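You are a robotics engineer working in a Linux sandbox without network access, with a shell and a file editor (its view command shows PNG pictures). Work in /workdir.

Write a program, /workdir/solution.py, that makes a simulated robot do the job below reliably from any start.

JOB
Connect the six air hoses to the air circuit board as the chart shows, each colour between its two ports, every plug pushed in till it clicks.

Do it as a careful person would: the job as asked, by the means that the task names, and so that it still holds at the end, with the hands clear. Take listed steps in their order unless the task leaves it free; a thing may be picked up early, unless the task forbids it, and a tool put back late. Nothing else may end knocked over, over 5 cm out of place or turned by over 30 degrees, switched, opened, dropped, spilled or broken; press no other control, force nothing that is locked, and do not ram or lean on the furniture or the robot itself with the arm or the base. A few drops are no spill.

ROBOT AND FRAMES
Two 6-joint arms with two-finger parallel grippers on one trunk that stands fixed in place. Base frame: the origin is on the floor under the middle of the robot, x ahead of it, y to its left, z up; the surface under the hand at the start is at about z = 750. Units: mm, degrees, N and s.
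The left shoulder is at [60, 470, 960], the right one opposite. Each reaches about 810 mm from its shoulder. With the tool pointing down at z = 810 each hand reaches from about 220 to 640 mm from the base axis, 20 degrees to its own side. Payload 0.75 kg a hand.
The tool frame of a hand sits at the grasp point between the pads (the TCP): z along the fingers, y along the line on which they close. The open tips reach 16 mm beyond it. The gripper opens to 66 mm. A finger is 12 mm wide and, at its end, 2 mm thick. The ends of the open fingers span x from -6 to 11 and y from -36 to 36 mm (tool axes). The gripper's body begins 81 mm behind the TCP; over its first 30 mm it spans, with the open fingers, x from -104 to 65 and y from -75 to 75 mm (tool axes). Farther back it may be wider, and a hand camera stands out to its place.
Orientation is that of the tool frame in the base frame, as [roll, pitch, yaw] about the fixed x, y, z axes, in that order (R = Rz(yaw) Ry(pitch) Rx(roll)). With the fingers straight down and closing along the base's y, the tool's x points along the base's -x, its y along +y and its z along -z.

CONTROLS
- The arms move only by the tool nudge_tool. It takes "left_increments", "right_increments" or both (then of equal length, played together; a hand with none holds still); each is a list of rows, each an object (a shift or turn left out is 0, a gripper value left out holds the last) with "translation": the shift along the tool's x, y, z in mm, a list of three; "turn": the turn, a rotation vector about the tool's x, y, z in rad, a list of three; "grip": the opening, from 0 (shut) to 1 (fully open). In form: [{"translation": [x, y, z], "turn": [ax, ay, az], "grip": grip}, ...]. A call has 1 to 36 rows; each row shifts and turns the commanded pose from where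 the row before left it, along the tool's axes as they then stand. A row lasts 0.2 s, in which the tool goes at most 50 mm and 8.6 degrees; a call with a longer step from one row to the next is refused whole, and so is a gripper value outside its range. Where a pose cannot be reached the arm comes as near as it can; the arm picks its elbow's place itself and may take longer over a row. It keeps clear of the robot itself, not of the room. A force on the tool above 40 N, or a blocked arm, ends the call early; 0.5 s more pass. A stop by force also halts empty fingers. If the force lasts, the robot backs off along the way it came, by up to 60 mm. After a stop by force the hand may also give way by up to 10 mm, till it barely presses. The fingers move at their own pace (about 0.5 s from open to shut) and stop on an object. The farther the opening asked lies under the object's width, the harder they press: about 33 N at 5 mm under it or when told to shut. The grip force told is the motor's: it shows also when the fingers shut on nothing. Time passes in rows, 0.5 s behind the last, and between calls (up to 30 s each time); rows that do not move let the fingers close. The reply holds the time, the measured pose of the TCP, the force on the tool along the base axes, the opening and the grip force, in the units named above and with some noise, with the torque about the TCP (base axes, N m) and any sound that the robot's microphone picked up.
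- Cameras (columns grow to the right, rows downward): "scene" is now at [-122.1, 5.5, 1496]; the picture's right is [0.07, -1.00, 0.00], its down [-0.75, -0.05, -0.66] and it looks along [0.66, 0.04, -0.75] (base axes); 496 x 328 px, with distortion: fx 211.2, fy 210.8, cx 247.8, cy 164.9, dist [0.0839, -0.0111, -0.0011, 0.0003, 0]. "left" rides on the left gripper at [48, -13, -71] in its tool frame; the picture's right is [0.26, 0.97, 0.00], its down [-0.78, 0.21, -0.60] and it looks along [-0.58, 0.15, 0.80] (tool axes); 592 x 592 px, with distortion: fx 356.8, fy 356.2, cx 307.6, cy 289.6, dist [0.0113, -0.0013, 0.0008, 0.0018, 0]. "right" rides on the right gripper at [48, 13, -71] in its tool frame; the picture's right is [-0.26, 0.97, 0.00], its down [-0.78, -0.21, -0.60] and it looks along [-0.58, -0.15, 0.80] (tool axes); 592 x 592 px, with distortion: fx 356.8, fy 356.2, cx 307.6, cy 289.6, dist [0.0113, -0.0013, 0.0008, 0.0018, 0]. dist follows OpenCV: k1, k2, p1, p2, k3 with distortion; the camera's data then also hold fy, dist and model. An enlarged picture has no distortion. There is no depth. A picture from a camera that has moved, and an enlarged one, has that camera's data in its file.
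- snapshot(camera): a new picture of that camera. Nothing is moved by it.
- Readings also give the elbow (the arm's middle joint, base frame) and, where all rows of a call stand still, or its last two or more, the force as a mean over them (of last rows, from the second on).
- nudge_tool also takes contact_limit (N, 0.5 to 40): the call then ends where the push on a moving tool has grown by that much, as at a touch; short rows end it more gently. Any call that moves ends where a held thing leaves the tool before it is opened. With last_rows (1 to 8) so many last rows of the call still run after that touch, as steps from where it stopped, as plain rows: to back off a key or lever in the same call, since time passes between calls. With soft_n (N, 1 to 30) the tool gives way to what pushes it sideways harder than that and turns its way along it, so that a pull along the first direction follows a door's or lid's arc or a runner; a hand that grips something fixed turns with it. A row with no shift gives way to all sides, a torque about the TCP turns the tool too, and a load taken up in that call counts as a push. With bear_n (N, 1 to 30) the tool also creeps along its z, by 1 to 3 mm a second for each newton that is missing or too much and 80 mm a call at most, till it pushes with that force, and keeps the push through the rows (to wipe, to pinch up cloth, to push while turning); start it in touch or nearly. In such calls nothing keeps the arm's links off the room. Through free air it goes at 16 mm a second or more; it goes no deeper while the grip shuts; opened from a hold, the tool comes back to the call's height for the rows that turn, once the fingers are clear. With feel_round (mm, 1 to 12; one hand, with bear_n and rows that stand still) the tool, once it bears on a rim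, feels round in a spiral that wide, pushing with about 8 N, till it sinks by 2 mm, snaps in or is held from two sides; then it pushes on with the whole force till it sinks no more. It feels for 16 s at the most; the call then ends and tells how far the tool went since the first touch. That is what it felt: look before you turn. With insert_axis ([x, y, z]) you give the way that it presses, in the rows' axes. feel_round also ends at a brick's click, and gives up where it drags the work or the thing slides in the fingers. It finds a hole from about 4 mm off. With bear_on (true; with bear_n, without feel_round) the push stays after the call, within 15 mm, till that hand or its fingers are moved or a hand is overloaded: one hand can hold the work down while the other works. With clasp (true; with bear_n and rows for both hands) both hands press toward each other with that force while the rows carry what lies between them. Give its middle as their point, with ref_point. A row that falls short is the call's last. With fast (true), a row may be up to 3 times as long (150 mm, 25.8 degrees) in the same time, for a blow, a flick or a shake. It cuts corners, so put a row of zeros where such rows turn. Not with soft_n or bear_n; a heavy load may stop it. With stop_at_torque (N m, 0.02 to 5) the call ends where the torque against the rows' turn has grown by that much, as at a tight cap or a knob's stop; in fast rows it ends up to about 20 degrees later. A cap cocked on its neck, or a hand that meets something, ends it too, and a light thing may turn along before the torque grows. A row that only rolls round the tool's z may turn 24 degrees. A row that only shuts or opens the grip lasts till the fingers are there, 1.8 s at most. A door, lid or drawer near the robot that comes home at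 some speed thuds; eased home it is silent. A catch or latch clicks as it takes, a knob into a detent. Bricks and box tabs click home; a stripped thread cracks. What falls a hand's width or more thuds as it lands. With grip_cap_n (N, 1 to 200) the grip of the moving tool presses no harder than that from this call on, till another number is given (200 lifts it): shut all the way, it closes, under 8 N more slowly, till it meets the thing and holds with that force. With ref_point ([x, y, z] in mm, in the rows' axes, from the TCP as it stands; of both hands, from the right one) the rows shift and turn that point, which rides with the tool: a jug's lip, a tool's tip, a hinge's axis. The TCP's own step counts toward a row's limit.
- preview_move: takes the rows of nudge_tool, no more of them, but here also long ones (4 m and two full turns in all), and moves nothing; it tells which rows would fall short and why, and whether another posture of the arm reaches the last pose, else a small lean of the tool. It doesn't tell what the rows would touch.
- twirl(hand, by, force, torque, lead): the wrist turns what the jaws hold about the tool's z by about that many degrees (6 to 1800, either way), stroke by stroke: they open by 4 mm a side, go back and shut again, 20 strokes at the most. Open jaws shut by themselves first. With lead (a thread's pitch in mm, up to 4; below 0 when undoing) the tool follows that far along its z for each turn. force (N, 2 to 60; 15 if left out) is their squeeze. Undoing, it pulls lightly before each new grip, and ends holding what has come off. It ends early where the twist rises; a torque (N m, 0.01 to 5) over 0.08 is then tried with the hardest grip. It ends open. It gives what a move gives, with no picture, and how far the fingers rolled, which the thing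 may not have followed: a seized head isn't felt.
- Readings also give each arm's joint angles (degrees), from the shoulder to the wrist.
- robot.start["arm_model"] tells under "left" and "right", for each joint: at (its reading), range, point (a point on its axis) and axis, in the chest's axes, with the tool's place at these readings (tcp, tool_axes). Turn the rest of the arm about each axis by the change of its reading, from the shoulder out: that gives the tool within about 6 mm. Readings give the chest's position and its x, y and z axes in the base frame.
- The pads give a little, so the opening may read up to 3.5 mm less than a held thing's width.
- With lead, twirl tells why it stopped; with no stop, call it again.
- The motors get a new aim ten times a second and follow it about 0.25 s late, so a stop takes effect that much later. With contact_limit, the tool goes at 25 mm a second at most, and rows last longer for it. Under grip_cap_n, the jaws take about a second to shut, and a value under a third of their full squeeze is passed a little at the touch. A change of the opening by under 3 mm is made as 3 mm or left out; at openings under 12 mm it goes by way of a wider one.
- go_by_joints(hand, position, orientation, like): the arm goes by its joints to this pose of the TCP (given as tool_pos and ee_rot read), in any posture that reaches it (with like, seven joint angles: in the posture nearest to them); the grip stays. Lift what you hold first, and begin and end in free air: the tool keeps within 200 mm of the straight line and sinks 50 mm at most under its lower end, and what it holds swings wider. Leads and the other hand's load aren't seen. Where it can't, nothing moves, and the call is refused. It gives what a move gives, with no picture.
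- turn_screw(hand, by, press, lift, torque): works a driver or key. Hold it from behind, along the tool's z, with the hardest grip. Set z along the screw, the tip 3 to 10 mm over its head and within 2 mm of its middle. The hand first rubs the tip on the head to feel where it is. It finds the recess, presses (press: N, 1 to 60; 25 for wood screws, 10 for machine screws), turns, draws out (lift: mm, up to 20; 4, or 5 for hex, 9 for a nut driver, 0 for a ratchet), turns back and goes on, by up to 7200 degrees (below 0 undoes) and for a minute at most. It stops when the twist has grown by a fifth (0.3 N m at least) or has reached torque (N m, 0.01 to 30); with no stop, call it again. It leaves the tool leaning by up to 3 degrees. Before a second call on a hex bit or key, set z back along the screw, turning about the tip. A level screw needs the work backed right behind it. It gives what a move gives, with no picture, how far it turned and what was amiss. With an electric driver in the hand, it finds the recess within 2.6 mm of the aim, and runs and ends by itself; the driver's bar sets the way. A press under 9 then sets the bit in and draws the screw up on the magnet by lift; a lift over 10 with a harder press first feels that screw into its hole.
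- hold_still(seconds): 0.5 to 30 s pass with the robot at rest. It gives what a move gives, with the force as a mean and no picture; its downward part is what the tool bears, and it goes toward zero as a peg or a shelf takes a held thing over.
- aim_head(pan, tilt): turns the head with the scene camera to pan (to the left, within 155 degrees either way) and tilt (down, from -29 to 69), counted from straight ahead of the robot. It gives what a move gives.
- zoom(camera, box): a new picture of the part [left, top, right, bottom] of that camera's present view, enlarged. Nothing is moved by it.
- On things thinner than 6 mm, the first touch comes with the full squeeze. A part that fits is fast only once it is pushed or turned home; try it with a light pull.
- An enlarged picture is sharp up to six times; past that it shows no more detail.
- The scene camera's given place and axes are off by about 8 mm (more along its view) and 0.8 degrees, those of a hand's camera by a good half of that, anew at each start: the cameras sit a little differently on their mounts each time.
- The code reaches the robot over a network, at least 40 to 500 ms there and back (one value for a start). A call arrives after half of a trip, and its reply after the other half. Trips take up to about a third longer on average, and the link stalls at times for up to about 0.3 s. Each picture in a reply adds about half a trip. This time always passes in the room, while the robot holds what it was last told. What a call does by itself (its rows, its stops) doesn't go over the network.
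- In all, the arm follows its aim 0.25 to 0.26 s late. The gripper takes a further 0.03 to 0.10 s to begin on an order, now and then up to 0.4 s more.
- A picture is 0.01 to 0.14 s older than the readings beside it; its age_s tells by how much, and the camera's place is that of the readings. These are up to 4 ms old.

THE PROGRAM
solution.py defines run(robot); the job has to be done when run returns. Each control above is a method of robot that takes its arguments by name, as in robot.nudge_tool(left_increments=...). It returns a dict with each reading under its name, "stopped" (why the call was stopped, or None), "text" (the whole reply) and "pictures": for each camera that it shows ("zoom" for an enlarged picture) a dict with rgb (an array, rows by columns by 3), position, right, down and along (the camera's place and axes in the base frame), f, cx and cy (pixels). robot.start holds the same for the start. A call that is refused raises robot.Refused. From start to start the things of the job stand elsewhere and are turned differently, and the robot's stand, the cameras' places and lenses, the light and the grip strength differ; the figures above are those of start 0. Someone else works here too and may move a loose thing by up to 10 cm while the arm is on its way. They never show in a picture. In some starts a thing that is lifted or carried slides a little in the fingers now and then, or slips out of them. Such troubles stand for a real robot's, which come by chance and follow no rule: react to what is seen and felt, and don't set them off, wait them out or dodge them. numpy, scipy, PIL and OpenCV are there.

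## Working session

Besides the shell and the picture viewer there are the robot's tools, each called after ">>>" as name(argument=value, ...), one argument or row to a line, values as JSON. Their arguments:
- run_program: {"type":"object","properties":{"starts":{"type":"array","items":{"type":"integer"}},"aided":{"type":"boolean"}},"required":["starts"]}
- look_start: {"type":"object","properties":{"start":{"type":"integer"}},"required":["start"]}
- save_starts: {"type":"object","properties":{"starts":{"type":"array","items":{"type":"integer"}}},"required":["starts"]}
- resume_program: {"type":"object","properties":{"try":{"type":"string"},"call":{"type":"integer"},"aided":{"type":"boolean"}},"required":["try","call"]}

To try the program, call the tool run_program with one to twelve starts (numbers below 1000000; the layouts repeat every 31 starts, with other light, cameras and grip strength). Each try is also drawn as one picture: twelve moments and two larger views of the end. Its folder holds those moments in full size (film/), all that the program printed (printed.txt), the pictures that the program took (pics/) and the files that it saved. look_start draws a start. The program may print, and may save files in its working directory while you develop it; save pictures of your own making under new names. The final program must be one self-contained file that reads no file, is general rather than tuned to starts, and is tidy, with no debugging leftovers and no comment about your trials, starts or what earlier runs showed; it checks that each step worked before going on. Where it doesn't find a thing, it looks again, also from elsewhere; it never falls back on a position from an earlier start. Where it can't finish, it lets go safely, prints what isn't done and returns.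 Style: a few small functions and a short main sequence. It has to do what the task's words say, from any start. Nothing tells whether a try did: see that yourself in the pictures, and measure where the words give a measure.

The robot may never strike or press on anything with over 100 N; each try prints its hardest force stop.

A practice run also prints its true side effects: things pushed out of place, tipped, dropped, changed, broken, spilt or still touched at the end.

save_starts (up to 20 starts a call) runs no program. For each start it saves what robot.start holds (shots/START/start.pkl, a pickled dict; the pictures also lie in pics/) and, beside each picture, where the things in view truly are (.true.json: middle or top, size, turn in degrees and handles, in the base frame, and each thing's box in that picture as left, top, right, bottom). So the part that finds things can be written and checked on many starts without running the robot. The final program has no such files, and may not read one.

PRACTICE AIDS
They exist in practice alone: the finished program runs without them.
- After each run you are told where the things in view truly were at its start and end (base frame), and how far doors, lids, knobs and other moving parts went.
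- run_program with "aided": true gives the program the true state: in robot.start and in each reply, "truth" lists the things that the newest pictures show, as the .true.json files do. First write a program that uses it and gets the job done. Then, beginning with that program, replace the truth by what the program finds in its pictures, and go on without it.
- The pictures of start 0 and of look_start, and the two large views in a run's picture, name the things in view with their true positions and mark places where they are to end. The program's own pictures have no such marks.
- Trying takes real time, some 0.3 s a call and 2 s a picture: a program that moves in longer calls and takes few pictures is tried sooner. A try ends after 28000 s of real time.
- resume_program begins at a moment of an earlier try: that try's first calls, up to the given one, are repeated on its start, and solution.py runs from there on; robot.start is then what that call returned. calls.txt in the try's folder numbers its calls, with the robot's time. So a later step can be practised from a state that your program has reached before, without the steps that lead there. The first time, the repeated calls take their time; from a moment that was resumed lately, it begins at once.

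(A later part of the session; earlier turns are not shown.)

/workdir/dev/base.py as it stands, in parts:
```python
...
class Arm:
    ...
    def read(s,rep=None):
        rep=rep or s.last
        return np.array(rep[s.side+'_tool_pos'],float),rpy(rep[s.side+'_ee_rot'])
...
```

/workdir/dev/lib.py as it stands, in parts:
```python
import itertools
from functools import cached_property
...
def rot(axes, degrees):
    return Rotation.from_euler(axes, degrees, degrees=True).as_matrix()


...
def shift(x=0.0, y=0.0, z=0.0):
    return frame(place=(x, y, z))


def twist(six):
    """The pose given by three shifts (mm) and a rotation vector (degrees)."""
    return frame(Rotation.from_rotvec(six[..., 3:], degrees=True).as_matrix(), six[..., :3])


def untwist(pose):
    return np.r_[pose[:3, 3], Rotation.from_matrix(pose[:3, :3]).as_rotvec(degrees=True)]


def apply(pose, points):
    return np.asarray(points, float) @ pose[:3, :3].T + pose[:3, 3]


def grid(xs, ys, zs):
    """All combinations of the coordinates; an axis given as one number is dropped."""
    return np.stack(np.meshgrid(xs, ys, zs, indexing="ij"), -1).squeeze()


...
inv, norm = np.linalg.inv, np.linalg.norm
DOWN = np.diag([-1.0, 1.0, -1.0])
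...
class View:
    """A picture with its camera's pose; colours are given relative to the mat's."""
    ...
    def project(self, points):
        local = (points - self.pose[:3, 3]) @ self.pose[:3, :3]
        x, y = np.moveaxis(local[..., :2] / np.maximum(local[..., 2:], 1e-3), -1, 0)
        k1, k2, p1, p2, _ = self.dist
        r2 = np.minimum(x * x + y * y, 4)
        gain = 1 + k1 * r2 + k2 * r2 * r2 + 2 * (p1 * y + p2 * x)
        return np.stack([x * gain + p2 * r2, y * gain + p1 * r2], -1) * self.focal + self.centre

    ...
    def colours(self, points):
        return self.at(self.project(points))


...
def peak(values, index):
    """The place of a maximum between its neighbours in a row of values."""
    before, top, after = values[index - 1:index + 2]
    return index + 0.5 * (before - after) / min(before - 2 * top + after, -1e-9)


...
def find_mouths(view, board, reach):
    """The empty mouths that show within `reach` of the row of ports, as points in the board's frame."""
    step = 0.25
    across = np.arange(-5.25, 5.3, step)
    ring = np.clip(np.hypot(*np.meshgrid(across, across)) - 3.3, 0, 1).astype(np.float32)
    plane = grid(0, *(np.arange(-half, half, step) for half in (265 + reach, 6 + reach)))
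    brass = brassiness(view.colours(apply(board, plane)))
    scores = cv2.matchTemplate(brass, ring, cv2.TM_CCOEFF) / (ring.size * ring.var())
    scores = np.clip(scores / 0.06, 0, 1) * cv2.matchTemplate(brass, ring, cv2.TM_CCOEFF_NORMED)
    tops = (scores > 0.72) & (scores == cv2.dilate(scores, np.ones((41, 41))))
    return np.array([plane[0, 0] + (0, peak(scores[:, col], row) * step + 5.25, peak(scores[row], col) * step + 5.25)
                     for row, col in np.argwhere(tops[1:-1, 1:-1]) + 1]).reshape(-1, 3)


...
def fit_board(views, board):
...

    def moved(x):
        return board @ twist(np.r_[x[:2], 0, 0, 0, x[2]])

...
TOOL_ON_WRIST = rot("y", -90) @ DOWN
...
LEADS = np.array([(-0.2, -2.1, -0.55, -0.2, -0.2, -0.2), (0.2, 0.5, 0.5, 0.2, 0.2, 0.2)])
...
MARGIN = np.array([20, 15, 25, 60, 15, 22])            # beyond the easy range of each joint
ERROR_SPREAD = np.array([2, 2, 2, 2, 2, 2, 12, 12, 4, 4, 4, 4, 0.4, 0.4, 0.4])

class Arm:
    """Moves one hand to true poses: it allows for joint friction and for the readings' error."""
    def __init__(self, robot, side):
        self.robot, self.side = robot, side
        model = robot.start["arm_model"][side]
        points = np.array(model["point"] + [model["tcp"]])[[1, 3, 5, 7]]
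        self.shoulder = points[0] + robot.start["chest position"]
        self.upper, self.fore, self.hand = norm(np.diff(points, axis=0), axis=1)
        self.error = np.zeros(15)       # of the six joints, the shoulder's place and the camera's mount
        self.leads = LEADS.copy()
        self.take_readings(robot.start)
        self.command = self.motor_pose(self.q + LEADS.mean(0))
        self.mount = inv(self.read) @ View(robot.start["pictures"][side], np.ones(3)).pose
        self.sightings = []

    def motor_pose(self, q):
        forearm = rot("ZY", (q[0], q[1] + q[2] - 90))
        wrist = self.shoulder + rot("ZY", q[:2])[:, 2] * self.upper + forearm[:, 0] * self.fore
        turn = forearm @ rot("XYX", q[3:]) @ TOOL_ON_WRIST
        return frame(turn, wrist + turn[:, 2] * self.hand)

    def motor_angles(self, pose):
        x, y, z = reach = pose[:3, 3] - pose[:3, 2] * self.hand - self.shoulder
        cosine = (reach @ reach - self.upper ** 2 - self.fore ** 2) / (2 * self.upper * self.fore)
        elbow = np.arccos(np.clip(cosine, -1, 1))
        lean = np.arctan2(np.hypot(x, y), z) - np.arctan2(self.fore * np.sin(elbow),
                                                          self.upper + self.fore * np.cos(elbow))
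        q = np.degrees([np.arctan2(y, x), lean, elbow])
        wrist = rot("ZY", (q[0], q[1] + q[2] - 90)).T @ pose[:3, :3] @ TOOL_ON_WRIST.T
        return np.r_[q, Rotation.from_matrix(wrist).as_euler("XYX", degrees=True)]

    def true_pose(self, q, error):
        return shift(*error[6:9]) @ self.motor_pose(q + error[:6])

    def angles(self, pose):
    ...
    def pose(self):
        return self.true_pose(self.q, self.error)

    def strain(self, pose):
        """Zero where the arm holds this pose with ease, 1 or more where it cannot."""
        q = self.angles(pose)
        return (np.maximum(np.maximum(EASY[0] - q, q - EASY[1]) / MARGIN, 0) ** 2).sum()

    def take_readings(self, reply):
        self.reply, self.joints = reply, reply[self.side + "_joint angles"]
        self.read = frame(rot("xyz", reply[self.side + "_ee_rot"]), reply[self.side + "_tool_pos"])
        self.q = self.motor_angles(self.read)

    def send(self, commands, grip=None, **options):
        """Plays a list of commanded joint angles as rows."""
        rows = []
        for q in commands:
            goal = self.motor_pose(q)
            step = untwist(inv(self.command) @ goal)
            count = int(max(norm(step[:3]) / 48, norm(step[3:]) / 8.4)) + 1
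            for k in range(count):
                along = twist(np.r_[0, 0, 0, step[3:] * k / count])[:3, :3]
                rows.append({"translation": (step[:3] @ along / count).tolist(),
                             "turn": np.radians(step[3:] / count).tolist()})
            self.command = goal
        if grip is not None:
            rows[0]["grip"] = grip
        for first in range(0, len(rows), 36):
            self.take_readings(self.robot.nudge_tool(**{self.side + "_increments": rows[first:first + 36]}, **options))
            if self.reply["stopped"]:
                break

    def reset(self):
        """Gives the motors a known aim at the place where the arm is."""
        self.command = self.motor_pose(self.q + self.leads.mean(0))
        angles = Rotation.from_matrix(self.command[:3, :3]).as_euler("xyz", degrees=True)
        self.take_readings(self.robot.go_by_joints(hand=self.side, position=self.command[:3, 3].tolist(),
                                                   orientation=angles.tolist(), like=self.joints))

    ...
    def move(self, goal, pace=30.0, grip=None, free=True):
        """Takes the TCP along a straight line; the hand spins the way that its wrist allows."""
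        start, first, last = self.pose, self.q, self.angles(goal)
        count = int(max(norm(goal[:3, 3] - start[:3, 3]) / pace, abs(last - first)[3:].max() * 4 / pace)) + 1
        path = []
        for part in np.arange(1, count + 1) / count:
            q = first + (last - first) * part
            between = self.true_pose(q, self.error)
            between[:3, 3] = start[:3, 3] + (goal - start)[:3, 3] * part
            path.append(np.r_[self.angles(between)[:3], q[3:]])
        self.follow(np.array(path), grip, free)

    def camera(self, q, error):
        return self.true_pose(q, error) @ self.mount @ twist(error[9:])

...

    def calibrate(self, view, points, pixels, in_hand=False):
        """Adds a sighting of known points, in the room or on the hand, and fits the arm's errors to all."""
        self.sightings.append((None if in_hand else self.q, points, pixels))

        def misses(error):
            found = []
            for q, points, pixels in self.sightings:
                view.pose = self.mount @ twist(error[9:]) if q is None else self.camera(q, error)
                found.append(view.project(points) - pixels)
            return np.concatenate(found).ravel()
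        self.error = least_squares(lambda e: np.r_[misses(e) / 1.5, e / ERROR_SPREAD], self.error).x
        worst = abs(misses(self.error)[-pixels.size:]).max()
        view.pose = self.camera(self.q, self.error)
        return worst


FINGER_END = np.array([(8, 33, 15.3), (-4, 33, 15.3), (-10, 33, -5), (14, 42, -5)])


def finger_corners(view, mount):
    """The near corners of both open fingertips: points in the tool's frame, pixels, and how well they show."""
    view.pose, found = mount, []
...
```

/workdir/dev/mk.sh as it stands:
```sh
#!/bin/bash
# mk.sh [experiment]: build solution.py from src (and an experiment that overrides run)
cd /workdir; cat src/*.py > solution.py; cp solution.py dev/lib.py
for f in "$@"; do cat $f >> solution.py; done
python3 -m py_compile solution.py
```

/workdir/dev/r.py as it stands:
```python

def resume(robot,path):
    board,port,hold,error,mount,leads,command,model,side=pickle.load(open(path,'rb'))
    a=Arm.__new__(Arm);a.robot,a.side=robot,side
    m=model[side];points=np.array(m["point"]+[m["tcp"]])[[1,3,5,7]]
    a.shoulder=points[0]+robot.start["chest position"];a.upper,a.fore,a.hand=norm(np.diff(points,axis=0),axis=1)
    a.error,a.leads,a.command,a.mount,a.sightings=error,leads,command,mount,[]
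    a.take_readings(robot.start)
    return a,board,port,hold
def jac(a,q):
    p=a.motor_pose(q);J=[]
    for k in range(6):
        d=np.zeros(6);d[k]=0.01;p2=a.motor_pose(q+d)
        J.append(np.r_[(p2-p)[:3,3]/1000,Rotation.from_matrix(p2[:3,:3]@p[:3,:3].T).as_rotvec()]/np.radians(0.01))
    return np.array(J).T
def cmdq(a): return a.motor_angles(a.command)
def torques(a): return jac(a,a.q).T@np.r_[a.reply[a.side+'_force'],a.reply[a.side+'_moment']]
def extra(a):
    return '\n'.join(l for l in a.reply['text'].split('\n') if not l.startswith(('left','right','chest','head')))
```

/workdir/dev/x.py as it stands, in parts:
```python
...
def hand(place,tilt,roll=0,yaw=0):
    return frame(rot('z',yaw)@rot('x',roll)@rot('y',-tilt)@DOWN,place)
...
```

```bash
cd /workdir && cat > dev/e11.py <<'E'
import re
def run(robot):
    L,R=arms=[Arm(robot,s) for s in('left','right')]
    for a,sg in zip(arms,(1,-1)): a.move(hand((330,400*sg,1100),0));a.reset()
    def short(g):
        s=untwist(inv(L.command)@g)
        r=robot.preview_move(left_increments=[{'translation':s[:3].tolist(),'turn':np.radians(s[3:]).tolist()}])
        m=re.search(r'short by ([\d.]+)',r['text']);short.r=r
        return float(m[1]) if m else 0
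    for yaw in (90,-90,70,110):
        for t in (0,20,35):
            print(yaw,t,[150+short(hand((150,100,z),t,r*np.sign(yaw),yaw)) for z in (768,818) for r in (0,10,20,30)])
    print([150+short(hand((150,y,768),20,0,-90)) for y in (450,350,250,150,50,-50,-100)])
    print([150+short(hand((150,200,z),0,0,0)) for z in (800,850,900,950,1000)])
    print({k:v for k,v in short.r.items() if k not in robot.start},short.r['text'])
    short(hand((350,100,800),0));print({k:v for k,v in short.r.items() if k not in robot.start},short.r['text'],list(short.r))
E
dev/mk.sh dev/x.py dev/r.py dev/e11.py
```

```text
(no output)
```

>>> run_program(
  starts=[28],
  aided=true,
)

```text
start 28: the program ran to its end; ended at 15 s after 113 calls; force stops 0; side effects: none; picture: runs/028_start28/film.png
truly, at the start (base frame, mm): green air hose middle [243.0, 253.0, 753.0]; green hose plug middle [200.0, 366.0, 756.0], turned -153.0 degrees; green hose plug middle [285.0, 139.0, 756.0], turned -100.0 degrees; orange air hose middle [205.0, -170.0, 753.0]; orange hose plug middle [217.0, -49.0, 756.0], turned -16.0 degrees; orange hose plug middle [192.0, -290.0, 756.0], turned 178.0 degrees; red air hose middle [310.0, -155.0, 753.0]; red hose plug middle [293.0, 0.0, 756.0], turned -177.0 degrees; red hose plug middle [327.0, -310.0, 756.0], turned 163.0 degrees; black air hose middle [344.0, 150.0, 753.0]; black hose plug middle [335.0, 271.0, 756.0], turned -169.0 degrees; black hose plug middle [354.0, 30.0, 756.0], turned -115.0 degrees; blue air hose middle [480.0, -7.0, 753.0]; blue hose plug middle [489.0, 174.0, 756.0], turned 176.0 degrees; blue hose plug middle [471.0, -188.0, 756.0], turned 176.0 degrees; yellow air hose middle [408.0, 147.0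, 753.0]
truly, at the end (base frame, mm): green air hose middle [243.0, 253.0, 753.0]; green hose plug middle [200.0, 366.0, 756.0], turned -153.0 degrees; green hose plug middle [285.0, 139.0, 756.0], turned -100.0 degrees; orange hose plug middle [217.0, -49.0, 756.0], turned -16.0 degrees; red air hose middle [310.0, -155.0, 753.0]; red hose plug middle [293.0, 0.0, 756.0], turned -177.0 degrees; red hose plug middle [327.0, -310.0, 756.0], turned 163.0 degrees; black air hose middle [344.0, 150.0, 753.0]; black hose plug middle [335.0, 271.0, 756.0], turned -169.0 degrees; black hose plug middle [354.0, 30.0, 756.0], turned -115.0 degrees; blue air hose middle [480.0, -7.0, 753.0]; blue hose plug middle [489.0, 174.0, 756.0], turned 176.0 degrees; blue hose plug middle [471.0, -188.0, 756.0], turned 176.0 degrees; yellow air hose middle [408.0, 147.0, 753.0]; yellow hose plug middle [393.0, 287.0, 756.0], turned 9.0 degrees; yellow hose plug middle [422.0, 7.0, 756.0], turned -174.0 degrees
90 0 [276.0, 269.0, 262.0, 254.0, 207.0, 199.0, 189.0, 179.0]
90 20 [276.0, 269.0, 262.0, 254.0, 209.0, 200.0, 190.0, 180.0]
90 35 [275.0, 268.0, 261.0, 252.0, 208.0, 200.0, 190.0, 180.0]
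-90 0 [276.0, 269.0, 262.0, 254.0, 207.0, 199.0, 189.0, 179.0]
-90 20 [276.0, 269.0, 262.0, 254.0, 209.0, 200.0, 190.0, 180.0]
-90 35 [275.0, 268.0, 261.0, 252.0, 207.0, 200.0, 190.0, 180.0]
70 0 [277.0, 269.0, 263.0, 253.0, 208.0, 200.0, 190.0, 183.0]
70 20 [277.0, 270.0, 263.0, 253.0, 211.0, 202.0, 191.0, 182.0]
70 35 [277.0, 269.0, 261.0, 253.0, 210.0, 202.0, 191.0, 182.0]
110 0 [276.0, 268.0, 260.0, 253.0, 207.0, 198.0, 189.0, 178.0]
110 20 [274.0, 268.0, 260.0, 251.0, 208.0, 199.0, 191.0, 178.0]
110 35 [272.0, 267.0, 258.0, 251.0, 206.0, 199.0, 189.0, 178.0]
[276.0, 249.0, 256.0, 269.0, 285.0, 304.0, 311.0]
[224.0, 156.0, 150, 150, 150]
{'every row is in reach': ''} every row is in reach
{'every row is in reach': ''} every row is in reach ['stopped', 'text', 'every row is in reach', 'truth', 'pictures']
```

```bash
cd /workdir && cat > dev/e11.py <<'E'
import re
def run(robot):
    L,R=arms=[Arm(robot,s) for s in('left','right')]
    for a,sg in zip(arms,(1,-1)): a.move(hand((330,400*sg,1100),0));a.reset()
    def short(g):
        rows=[];c=L.command
        for p in (shift(180)@g,g):
            s=untwist(inv(c)@p);c=p;rows.append({'translation':s[:3].tolist(),'turn':np.radians(s[3:]).tolist()})
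        r=robot.preview_move(left_increments=rows)
        m=re.search(r'row 2.*short by ([\d.]+)',r['text'])
        return float(m[1]) if m else 0
    for grip in (0.35,):
      L.send([cmdq(L)],grip=grip)
      for yaw in (-90,-70,-110):
        for t in (0,15,30):
            print(grip,yaw,t,[150+short(hand((150,100,z),t,r*np.sign(yaw),yaw)) for z in (755,768,780) for r in (0,10,20,30)])
    print([150+short(hand((150,y,768),20,0,-90)) for y in (450,350,250,150,50,-50,-100)])
    print([150+short(hand((150,200,z),20,0,-90)) for z in (790,800,820,840,860)])
E
dev/mk.sh dev/x.py dev/r.py dev/e11.py
```

```text
(no output)
```

>>> run_program(
  starts=[28],
  aided=true,
)

```text
start 28: the program ran to its end; ended at 18 s after 125 calls; force stops 0; side effects: none; picture: runs/029_start28/film.png
truly, at the start (base frame, mm): green air hose middle [243.0, 253.0, 753.0]; green hose plug middle [200.0, 366.0, 756.0], turned -153.0 degrees; green hose plug middle [285.0, 139.0, 756.0], turned -100.0 degrees; orange air hose middle [205.0, -170.0, 753.0]; orange hose plug middle [217.0, -49.0, 756.0], turned -16.0 degrees; orange hose plug middle [192.0, -290.0, 756.0], turned 178.0 degrees; red air hose middle [310.0, -155.0, 753.0]; red hose plug middle [293.0, 0.0, 756.0], turned -177.0 degrees; red hose plug middle [327.0, -310.0, 756.0], turned 163.0 degrees; black air hose middle [344.0, 150.0, 753.0]; black hose plug middle [335.0, 271.0, 756.0], turned -169.0 degrees; black hose plug middle [354.0, 30.0, 756.0], turned -115.0 degrees; blue air hose middle [480.0, -7.0, 753.0]; blue hose plug middle [489.0, 174.0, 756.0], turned 176.0 degrees; blue hose plug middle [471.0, -188.0, 756.0], turned 176.0 degrees; yellow air hose middle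 [408.0, 147.0, 753.0]
truly, at the end (base frame, mm): green air hose middle [243.0, 253.0, 753.0]; green hose plug middle [200.0, 366.0, 756.0], turned -153.0 degrees; green hose plug middle [285.0, 139.0, 756.0], turned -100.0 degrees; orange hose plug middle [217.0, -49.0, 756.0], turned -16.0 degrees; red air hose middle [310.0, -155.0, 753.0]; red hose plug middle [293.0, 0.0, 756.0], turned -177.0 degrees; red hose plug middle [327.0, -310.0, 756.0], turned 163.0 degrees; black air hose middle [344.0, 150.0, 753.0]; black hose plug middle [335.0, 271.0, 756.0], turned -169.0 degrees; black hose plug middle [354.0, 30.0, 756.0], turned -115.0 degrees; blue air hose middle [480.0, -7.0, 753.0]; blue hose plug middle [489.0, 174.0, 756.0], turned 176.0 degrees; blue hose plug middle [471.0, -188.0, 756.0], turned 176.0 degrees; yellow air hose middle [408.0, 147.0, 753.0]; yellow hose plug middle [393.0, 287.0, 756.0], turned 9.0 degrees; yellow hose plug middle [422.0, 7.0, 756.0], turned -174.0 degrees
0.35 -90 0 [254.0, 210.0, 202.0, 196.0, 220.0, 210.0, 202.0, 199.0, 218.0, 210.0, 202.0, 201.0]
0.35 -90 15 [254.0, 240.0, 204.0, 199.0, 251.0, 211.0, 204.0, 199.0, 220.0, 211.0, 204.0, 202.0]
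0.35 -90 30 [254.0, 245.0, 230.0, 205.0, 254.0, 240.0, 207.0, 201.0, 250.0, 213.0, 207.0, 202.0]
0.35 -70 0 [254.0, 219.0, 206.0, 199.0, 225.0, 215.0, 206.0, 199.0, 224.0, 216.0, 206.0, 201.0]
0.35 -70 15 [261.0, 248.0, 215.0, 205.0, 259.0, 220.0, 213.0, 205.0, 228.0, 220.0, 213.0, 205.0]
0.35 -70 30 [271.0, 255.0, 243.0, 223.0, 268.0, 254.0, 219.0, 213.0, 265.0, 227.0, 219.0, 213.0]
0.35 -110 0 [255.0, 212.0, 204.0, 196.0, 222.0, 212.0, 204.0, 196.0, 221.0, 212.0, 204.0, 196.0]
0.35 -110 15 [248.0, 219.0, 199.0, 194.0, 217.0, 207.0, 199.0, 195.0, 215.0, 207.0, 199.0, 196.0]
0.35 -110 30 [239.0, 221.0, 204.0, 192.0, 231.0, 204.0, 195.0, 195.0, 210.0, 203.0, 195.0, 196.0]
[253.0, 253.0, 253.0, 253.0, 253.0, 255.0, 252.0]
[218.0, 217.0, 210.0, 196.0, 150]
```

```bash
cd /workdir && python3 - <<'E'
import re
# ---- geometry
s=open('src/a_geom.py').read()
s=s.replace('''def apply(pose, points):
    return np.asarray(points, float) @ pose[:3, :3].T + pose[:3, 3]
''','''def apply(pose, points):
    return np.asarray(points, float) @ np.swapaxes(pose[..., :3, :3], -1, -2) + pose[..., :3, 3][
        (..., None, slice(None)) if pose.ndim > 2 else ...]
''') if False else s
s+='''

def tool_turn(tilt, roll=0.0, yaw=0.0):
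    """The hand's turn with its fingers down, tipped forward by `tilt` and leaning to the right by `roll`."""
    return rot("z", yaw) @ rot("x", roll) @ rot("y", -tilt) @ DOWN
'''
open('src/a_geom.py','w').write(s)

# ---- board
s=open('src/c_board.py').read()
s=s.replace('''    return np.array([plane[0, 0] + (0, peak(scores[:, col], row) * step + 5.25, peak(scores[row], col) * step + 5.25)
                     for row, col in np.argwhere(tops[1:-1, 1:-1]) + 1]).reshape(-1, 3)
''','''    return in_line(np.array([plane[0, 0] + (0, peak(scores[:, col], row) * step + 5.25, peak(scores[row], col) * step + 5.25)
                             for row, col in np.argwhere(tops[1:-1, 1:-1]) + 1]).reshape(-1, 3))


def in_line(mouths):
    """The largest set of these points that lie in one nearly level row."""
    rows = [abs(np.cross(mouths - first, last - first)[:, 0]) < 2 * norm(last - first)
            for first, last in itertools.combinations(mouths, 2) if abs(last - first)[2] < 0.25 * norm(last - first)]
    return mouths[max(rows, key=sum)] if rows else mouths[np.argsort(abs(mouths[:, 2]))[:1]]
''')
open('src/c_board.py','w').write(s)

# ---- arm
s=open('src/d_arm.py').read()
i,j=s.index('    def motor_angles'),s.index('    def true_pose')
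s=s[:i]+'''    def motor_angles(self, pose):
        reach = pose[..., :3, 3] - pose[..., :3, 2] * self.hand - self.shoulder
        x, y, z = np.moveaxis(reach, -1, 0)
        cosine = (x * x + y * y + z * z - self.upper ** 2 - self.fore ** 2) / (2 * self.upper * self.fore)
        elbow = np.arccos(np.clip(cosine, -1, 1))
        lean = np.arctan2(np.hypot(x, y), z) - np.arctan2(self.fore * np.sin(elbow),
                                                          self.upper + self.fore * np.cos(elbow))
        swing, lean, elbow = np.degrees([np.arctan2(y, x), lean, elbow])
        wrist = inv(rot("ZY", np.stack([swing, lean + elbow - 90], -1))) @ pose[..., :3, :3] @ TOOL_ON_WRIST.T
        return np.concatenate([np.stack([swing, lean, elbow], -1),
                               Rotation.from_matrix(wrist).as_euler("XYX", degrees=True)], -1)

'''+s[j:]
s=s.replace("/ MARGIN, 0) ** 2).sum()","/ MARGIN, 0) ** 2).sum(-1)")
s=s.replace("ERROR_SPREAD =","STIFFNESS = np.array([2.6, 4, 5, 0.8, 1.5, 0.3])       # N m per degree\nERROR_SPREAD =")
s=s.replace("self.robot, self.side = robot, side\n","self.robot, self.side, self.sign = robot, side, 1 if side == \"left\" else -1\n")
s=s.replace("self.sightings = []\n","self.sightings = []\n        self.snaps = 0\n")
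s=s.replace('''        self.q = self.motor_angles(self.read)

''','''        self.q = self.motor_angles(self.read)
        self.width = reply[self.side + "_gripper_width"]

''')
i,j=s.index('    def send'),s.index('    def move')
s=s[:i]+'''    def rows(self, commands):
        """The rows that take the commanded pose through these joint angles."""
        rows, poses = [], [self.command, *map(self.motor_pose, commands)]
        for start, goal in itertools.pairwise(poses):
            step = untwist(inv(start) @ goal)
            count = int(max(norm(step[:3]) / 48, norm(step[3:]) / 8.4)) + 1
            for k in range(count):
                along = twist(np.r_[0, 0, 0, step[3:] * k / count])[:3, :3]
                rows.append({"translation": (step[:3] @ along / count).tolist(),
                             "turn": np.radians(step[3:] / count).tolist()})
        return rows

    def send(self, commands, grip=None):
        """Plays these commanded joint angles; tells whether that went without a stop."""
        rows = self.rows(commands)
        if grip is not None:
            rows[0]["grip"] = grip
        for first in range(0, len(rows), 36):
            self.take_readings(self.robot.nudge_tool(**{self.side + "_increments": rows[first:first + 36]}))
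            self.snaps += "snap" in self.reply["text"]
            if self.reply["stopped"] or "short" in self.reply["text"]:
                note("STOP", self.side, [l[:150] for l in self.reply["text"].split("\\n") if "stopped" in l or "short" in l])
                self.reset()
                return False
        self.command = self.motor_pose(commands[-1])
        return True

    def reset(self):
        """Gives the motors a known aim at the place where the arm is."""
        command = self.motor_pose(self.q + LEADS.mean(0))
        angles = Rotation.from_matrix(command[:3, :3]).as_euler("xyz", degrees=True)
        self.leads, self.command = LEADS.copy(), self.read
        with contextlib.suppress(self.robot.Refused):
            self.take_readings(self.robot.go_by_joints(hand=self.side, position=command[:3, 3].tolist(),
                                                       orientation=angles.tolist(), like=self.joints))
            self.command = command

    def follow(self, path, grip=None, free=True, extra=0.0):
        """Goes through these joint angles, leading each joint; in free air it learns the leads."""
        forth = np.clip(np.diff([self.q, *path], axis=0) / 0.08 + 0.5, 0, 1)
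        done = self.send(path + self.leads[0] * (1 - forth) + self.leads[1] * forth + extra, grip)
        if done and free:
            miss = np.clip(path[-1] - self.q, -1, 1)
            self.leads += 0.7 * np.array([1 - forth[-1], forth[-1]]) * miss
        return done

    def yielding(self, hold, force):
        """The angles by which the joints give way when the held plug is pushed along its axis."""
        plug = self.pose @ hold
        advances = [(inv(plug) @ self.true_pose(self.q + turn, self.error) @ hold)[0, 3] for turn in 0.01 * np.eye(6)]
        return force * np.array(advances) / np.radians(0.01) / 1000 / STIFFNESS

    def rest(self, grip=None, extra=0.0):
        """Holds still, with no joint about to move."""
        return self.send([self.q + self.leads.mean(0) + extra], grip)

'''+s[j:]
s=s.replace("        self.follow(np.array(path), grip, free)","        return self.follow(np.array(path), grip, free)")
i,j=s.index('    def calibrate'),s.index('FINGER_END')
s=s[:i]+'''    def calibrate(self, view, points, pixels, in_hand=False):
        """Fits the arm's errors to all sightings of known points, most closely to this new one, if it fits in."""
        sightings = [*self.sightings, (None if in_hand else self.q, points, pixels)]

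        def misses(error):
            found = []
            for q, points, pixels in sightings:
                view.pose = self.mount @ twist(error[9:]) if q is None else self.camera(q, error)
                found.append((view.project(points) - pixels).ravel())
            return np.concatenate([*found[:-1], 3 * found[-1]])
        before = misses(self.error)[-pixels.size:] / 3
        error = least_squares(lambda e: np.r_[misses(e) / 1.5, e / ERROR_SPREAD], self.error).x
        fits = len(points) > 0 and abs(misses(error)).max() < 9
        note("cal", self.side, len(points), abs(before).max(initial=0).round(1), abs(misses(error)).max(initial=0).round(1), fits)
        if fits:
            self.sightings, self.error = sightings, error
        view.pose = self.camera(self.q, self.error)
        return fits


'''+s[j:]
open('src/d_arm.py','w').write(s)
s=open('src/a_geom.py').read()
s=s.replace("import itertools","import contextlib\nimport itertools")
open('src/a_geom.py','w').write(s)
E
cat > /tmp/c.py <<'E'
import sys;sys.path.insert(0,'/workdir/dev')
from lib import *
import pickle
board,z,mat=pickle.load(open('/workdir/runs/027_start2/log.pkl','rb'))
v=View(z,mat)
ys=np.arange(220,-220,-0.5);zs=np.arange(300,-20,-0.5)
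P=grid(0,ys,zs).transpose(1,0,2).copy();P[...,0]=130+0.55*P[...,2]
im=v.colours(apply(board,P));im8=np.clip(im*mat-6,0,255).astype('u1')[...,::-1].copy()
for y in range(-200,201,50): cv2.putText(im8,str(y),(int((220-y)*2),12),0,0.4,(0,0,255));cv2.line(im8,(int((220-y)*2),0),(int((220-y)*2),20),(0,0,255))
for zz in range(0,300,50): cv2.putText(im8,str(zz),(20,int((300-zz)*2)),0,0.4,(0,0,255));cv2.line(im8,(0,int((300-zz)*2)),(20,int((300-zz)*2)),(0,0,255))
cv2.imwrite('/workdir/v/m.png',im8)
np.save('/tmp/chart.npy',im)
E
python3 /tmp/c.py
```

```text
(no output)
```

View /workdir/v/m.png

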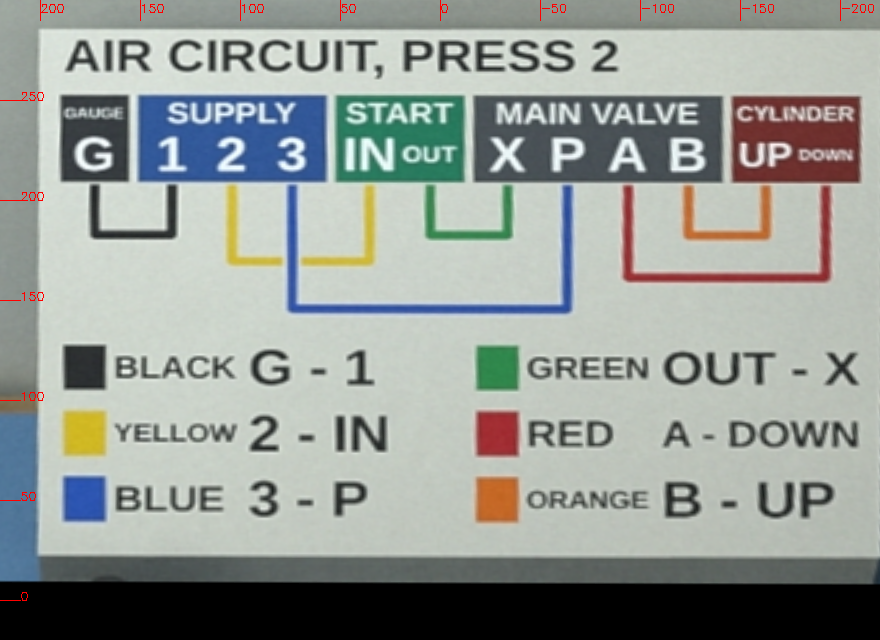

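```bash
cd /workdir && cat dev/mk.sh && wc -l src/*.py dev/*.py && cat src/a_geom.py src/b_view.py src/c_board.py
```

```text
#!/bin/bash
# mk.sh [experiment]: build solution.py from src (and an experiment that overrides run)
cd /workdir; cat src/*.py > solution.py; cp solution.py dev/lib.py
for f in "$@"; do cat $f >> solution.py; done
python3 -m py_compile solution.py
   70 src/a_geom.py
   64 src/b_view.py
   78 src/c_board.py
  189 src/d_arm.py
  125 src/e_plug.py
   32 dev/an1.py
   19 dev/an2.py
    6 dev/an3.py
   11 dev/an4.py
   19 dev/an5.py
   34 dev/base.py
   34 dev/col.py
   35 dev/e1.py
   28 dev/e10.py
   18 dev/e11.py
   19 dev/e2.py
   16 dev/e3.py
   23 dev/e4.py
   23 dev/e5.py
    6 dev/e6.py
   14 dev/e7.py
   19 dev/e8.py
   19 dev/e9.py
   23 dev/kin.py
   10 dev/ld.py
  482 dev/lib.py
   32 dev/meas.py
   16 dev/meas2.py
   13 dev/meas3.py
   18 dev/meas4.py
    5 dev/meas5.py
    8 dev/meas6.py
   17 dev/mont.py
   19 dev/r.py
   81 dev/sfm.py
   13 dev/t1.py
   15 dev/t2.py
   24 dev/t3.py
   17 dev/t4.py
   21 dev/t5.py
   11 dev/t6.py
   14 dev/t7.py
   57 dev/x.py
 1797 total
import contextlib
import itertools
from functools import cached_property

import cv2
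import numpy as np
from scipy.optimize import least_squares, linear_sum_assignment
from scipy.spatial.transform import Rotation

TABLE_Z = 750.0

# The board's frame: origin amid the port mouths, x into the ports, y to the left, z up.
PORT_Y = np.array([255, 201, 159, 117, 63, 21, -33, -75, -117, -159, -213, -255.0])
PORTS = np.outer(PORT_Y, (0, 1, 0))
PORT_NAMES = "G 1 2 3 IN OUT X P A B UP DOWN".split()
PORT_HEIGHT = 38.0
BLOCKS = ((0, 0, (0.5, 0.4, 0.33)), (1, 3, (0.5, 0.75, 1.1)), (4, 5, (0.45, 1.1, 0.7)),
          (6, 9, (1.0, 0.85, 0.75)), (10, 11, (1.7, 0.4, 0.3)))
FACE_X, TOP_Z = 12.0, 21.0


# ---------------------------------------------------------------- geometry

def rot(axes, degrees):
    return Rotation.from_euler(axes, degrees, degrees=True).as_matrix()


def frame(turn=np.eye(3), place=(0, 0, 0)):
    pose = np.tile(np.eye(4), np.shape(turn)[:-2] + (1, 1))
    pose[..., :3, :3], pose[..., :3, 3] = turn, place
    return pose


def shift(x=0.0, y=0.0, z=0.0):
    return frame(place=(x, y, z))


def twist(six):
    """The pose given by three shifts (mm) and a rotation vector (degrees)."""
    return frame(Rotation.from_rotvec(six[..., 3:], degrees=True).as_matrix(), six[..., :3])


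def untwist(pose):
    return np.r_[pose[:3, 3], Rotation.from_matrix(pose[:3, :3]).as_rotvec(degrees=True)]


def apply(pose, points):
    return np.asarray(points, float) @ pose[:3, :3].T + pose[:3, 3]


def grid(xs, ys, zs):
    """All combinations of the coordinates; an axis given as one number is dropped."""
    return np.stack(np.meshgrid(xs, ys, zs, indexing="ij"), -1).squeeze()


def heading(pose):
    return np.degrees(np.arctan2(pose[1, 0], pose[0, 0]))


def wrap(degrees):
    return (degrees + 180) % 360 - 180


inv, norm = np.linalg.inv, np.linalg.norm
DOWN = np.diag([-1.0, 1.0, -1.0])


def tool_turn(tilt, roll=0.0, yaw=0.0):
    """The hand's turn with its fingers down, tipped forward by `tilt` and leaning to the right by `roll`."""
    return rot("z", yaw) @ rot("x", roll) @ rot("y", -tilt) @ DOWN


# ---------------------------------------------------------------- pictures

class View:
    """A picture with its camera's pose; colours are given relative to the mat's."""

    def __init__(self, picture, mat=None):
        axes = np.array([picture[k] for k in ("right", "down", "along")]).T
        self.pose = frame(Rotation.from_matrix(axes).as_matrix(), picture["position"])
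        self.focal = np.array([picture["f"], picture.get("fy", picture["f"])])
        self.centre = np.array([picture["cx"], picture["cy"]])
        self.dist = picture.get("dist", np.zeros(5))
        self.rgb = picture["rgb"].astype(np.float32) + 6
        self.mat = self.mat_colour() if mat is None else mat
        self.rgb /= self.mat.astype(np.float32)

    def mat_colour(self):
        red, green, blue = cv2.blur(self.rgb, (5, 5)).reshape(-1, 3).T
        bluish = (red < 0.9 * green) & (red > 0.62 * green) & (blue > 1.07 * green) \
            & (blue < 1.42 * green) & (green > 60)
        return np.median(self.rgb.reshape(-1, 3)[bluish], axis=0)

    @cached_property
    def shares(self):
        return shares(self.rgb)

    def project(self, points):
        local = (points - self.pose[:3, 3]) @ self.pose[:3, :3]
        x, y = np.moveaxis(local[..., :2] / np.maximum(local[..., 2:], 1e-3), -1, 0)
        k1, k2, p1, p2, _ = self.dist
        r2 = np.minimum(x * x + y * y, 4)
        gain = 1 + k1 * r2 + k2 * r2 * r2 + 2 * (p1 * y + p2 * x)
        return np.stack([x * gain + p2 * r2, y * gain + p1 * r2], -1) * self.focal + self.centre

    def at(self, pixels):
        """Colours at a table of pixels; zero outside the picture."""
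        return cv2.remap(self.rgb, np.clip(pixels, -9, 9999).astype(np.float32), None, cv2.INTER_LINEAR)

    def colours(self, points):
        return self.at(self.project(points))


def brassiness(rgb):
    return np.maximum(rgb[..., :2].min(-1) - rgb[..., 2], 0) / (rgb.sum(-1) + 0.1)


def chroma(rgb):
    """Colour without brightness; the mat and all outside the picture are at zero."""
    return (rgb - rgb.mean(-1, keepdims=True)) / (rgb.sum(-1, keepdims=True) + 0.1)


def peak(values, index):
    """The place of a maximum between its neighbours in a row of values."""
    before, top, after = values[index - 1:index + 2]
    return index + 0.5 * (before - after) / min(before - 2 * top + after, -1e-9)


def solve(residuals, start, spread, scale):
    """Robust least squares that keeps within about `spread` of zero where the data say nothing."""
    def both(x):
        misses = residuals(x) / scale
        return np.r_[np.sign(misses) * np.sqrt(np.log1p(misses ** 2)), x / spread]
    return least_squares(both, start, x_scale=spread, method="lm", max_nfev=120).x


# ---------------------------------------------------------------- the board

def match_blocks(view, guess, reach):
    """The board's pose from the row of coloured blocks, and how well it matches."""
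    step, (half_x, half_y) = 3.0, (45, 300)
    xs, ys = (np.arange(-half, half + 1, step) for half in (half_x, half_y))
    model = np.ones((len(xs), len(ys), 3), np.float32)
    for first, last, colour in BLOCKS:
        model[np.ix_(abs(xs) < 34, (ys < PORT_Y[first] + 24) & (ys > PORT_Y[last] - 24))] = colour
    best = (-1, guess)
    for yaw in np.arange(-12, 13, 1.5):
        pose = guess @ frame(rot("z", yaw))
        seen = view.colours(apply(pose, grid(np.arange(-half_x - reach, half_x + reach + 1, step) + 12,
                                             np.arange(-half_y - reach, half_y + reach + 1, step), TOP_Z)))
        scores = cv2.matchTemplate(chroma(seen), chroma(model), cv2.TM_CCORR_NORMED)
        _, score, _, (col, row) = cv2.minMaxLoc(scores)
        if score > best[0]:
            best = (score, pose @ shift(row * step - reach, col * step - reach))
    return best[1], best[0]


def find_mouths(view, board, reach):
    """The empty mouths that show within `reach` of the row of ports, as points in the board's frame."""
    step = 0.25
    across = np.arange(-5.25, 5.3, step)
    ring = np.clip(np.hypot(*np.meshgrid(across, across)) - 3.3, 0, 1).astype(np.float32)
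    plane = grid(0, *(np.arange(-half, half, step) for half in (265 + reach, 6 + reach)))
    brass = brassiness(view.colours(apply(board, plane)))
    scores = cv2.matchTemplate(brass, ring, cv2.TM_CCOEFF) / (ring.size * ring.var())
    scores = np.clip(scores / 0.06, 0, 1) * cv2.matchTemplate(brass, ring, cv2.TM_CCOEFF_NORMED)
    tops = (scores > 0.72) & (scores == cv2.dilate(scores, np.ones((41, 41))))
    return in_line(np.array([plane[0, 0] + (0, peak(scores[:, col], row) * step + 5.25, peak(scores[row], col) * step + 5.25)
                             for row, col in np.argwhere(tops[1:-1, 1:-1]) + 1]).reshape(-1, 3))


def in_line(mouths):
    """The largest set of these points that lie in one nearly level row."""
    rows = [abs(np.cross(mouths - first, last - first)[:, 0]) < 2 * norm(last - first)
            for first, last in itertools.combinations(mouths, 2) if abs(last - first)[2] < 0.25 * norm(last - first)]
    return mouths[max(rows, key=sum)] if rows else mouths[np.argsort(abs(mouths[:, 2]))[:1]]


def name_mouths(view, board, mouths):
    """Which ports these mouths are, told by their spacing and by their blocks' colours."""
    around = np.array([(FACE_X, y, z) for y in (-17, -13, 13, 17) for z in (-4, 2, 8)])
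    faces = chroma(np.median(view.colours(apply(board, mouths[:, None] + around)), axis=1))
    blocks = chroma(np.array([c for first, last, c in BLOCKS for _ in range(first, last + 1)]))
    unlike = np.minimum(norm(faces[:, None] - blocks, axis=-1) / 0.06, 3) ** 2

    def cost(ports):
        stretch, slide = np.polyfit(PORT_Y[ports], mouths[:, 1], 1)
        misses = mouths[:, 1] - slide - stretch * PORT_Y[ports]
        return (misses @ misses / 4 + ((stretch - 1) / 0.12) ** 2 + unlike[range(len(ports)), ports].sum()
                + (np.mean(mouths[:, 1] - PORT_Y[ports]) / 30) ** 2)
    return min((list(ports)[::-1] for ports in itertools.combinations(range(12), len(mouths))), key=cost)


def sight_ports(view, board, reach):
    """The empty ports that show near their places: their points in the base frame and their pixels."""
    mouths = find_mouths(view, board, reach)
    gaps = norm(mouths[:, None] - PORTS, axis=-1)
    near = gaps.min(1, initial=99) < reach
    return apply(board, PORTS[gaps[near].argmin(1)]), view.project(apply(board, mouths[near]))


def fit_board(views, board):
    """The board's pose from the ports in these views."""
    seen = [(view, *sight_ports(view, board, 19)) for view in views]

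    def moved(x):
        return board @ twist(np.r_[x[:2], 0, 0, 0, x[2]])

    def misses(x):
        return np.concatenate([view.project(apply(moved(x) @ inv(board), points)) - pixels
                               for view, points, pixels in seen]).ravel()
    return moved(solve(misses, np.zeros(3), np.array([50, 50, 5]), 4))
```

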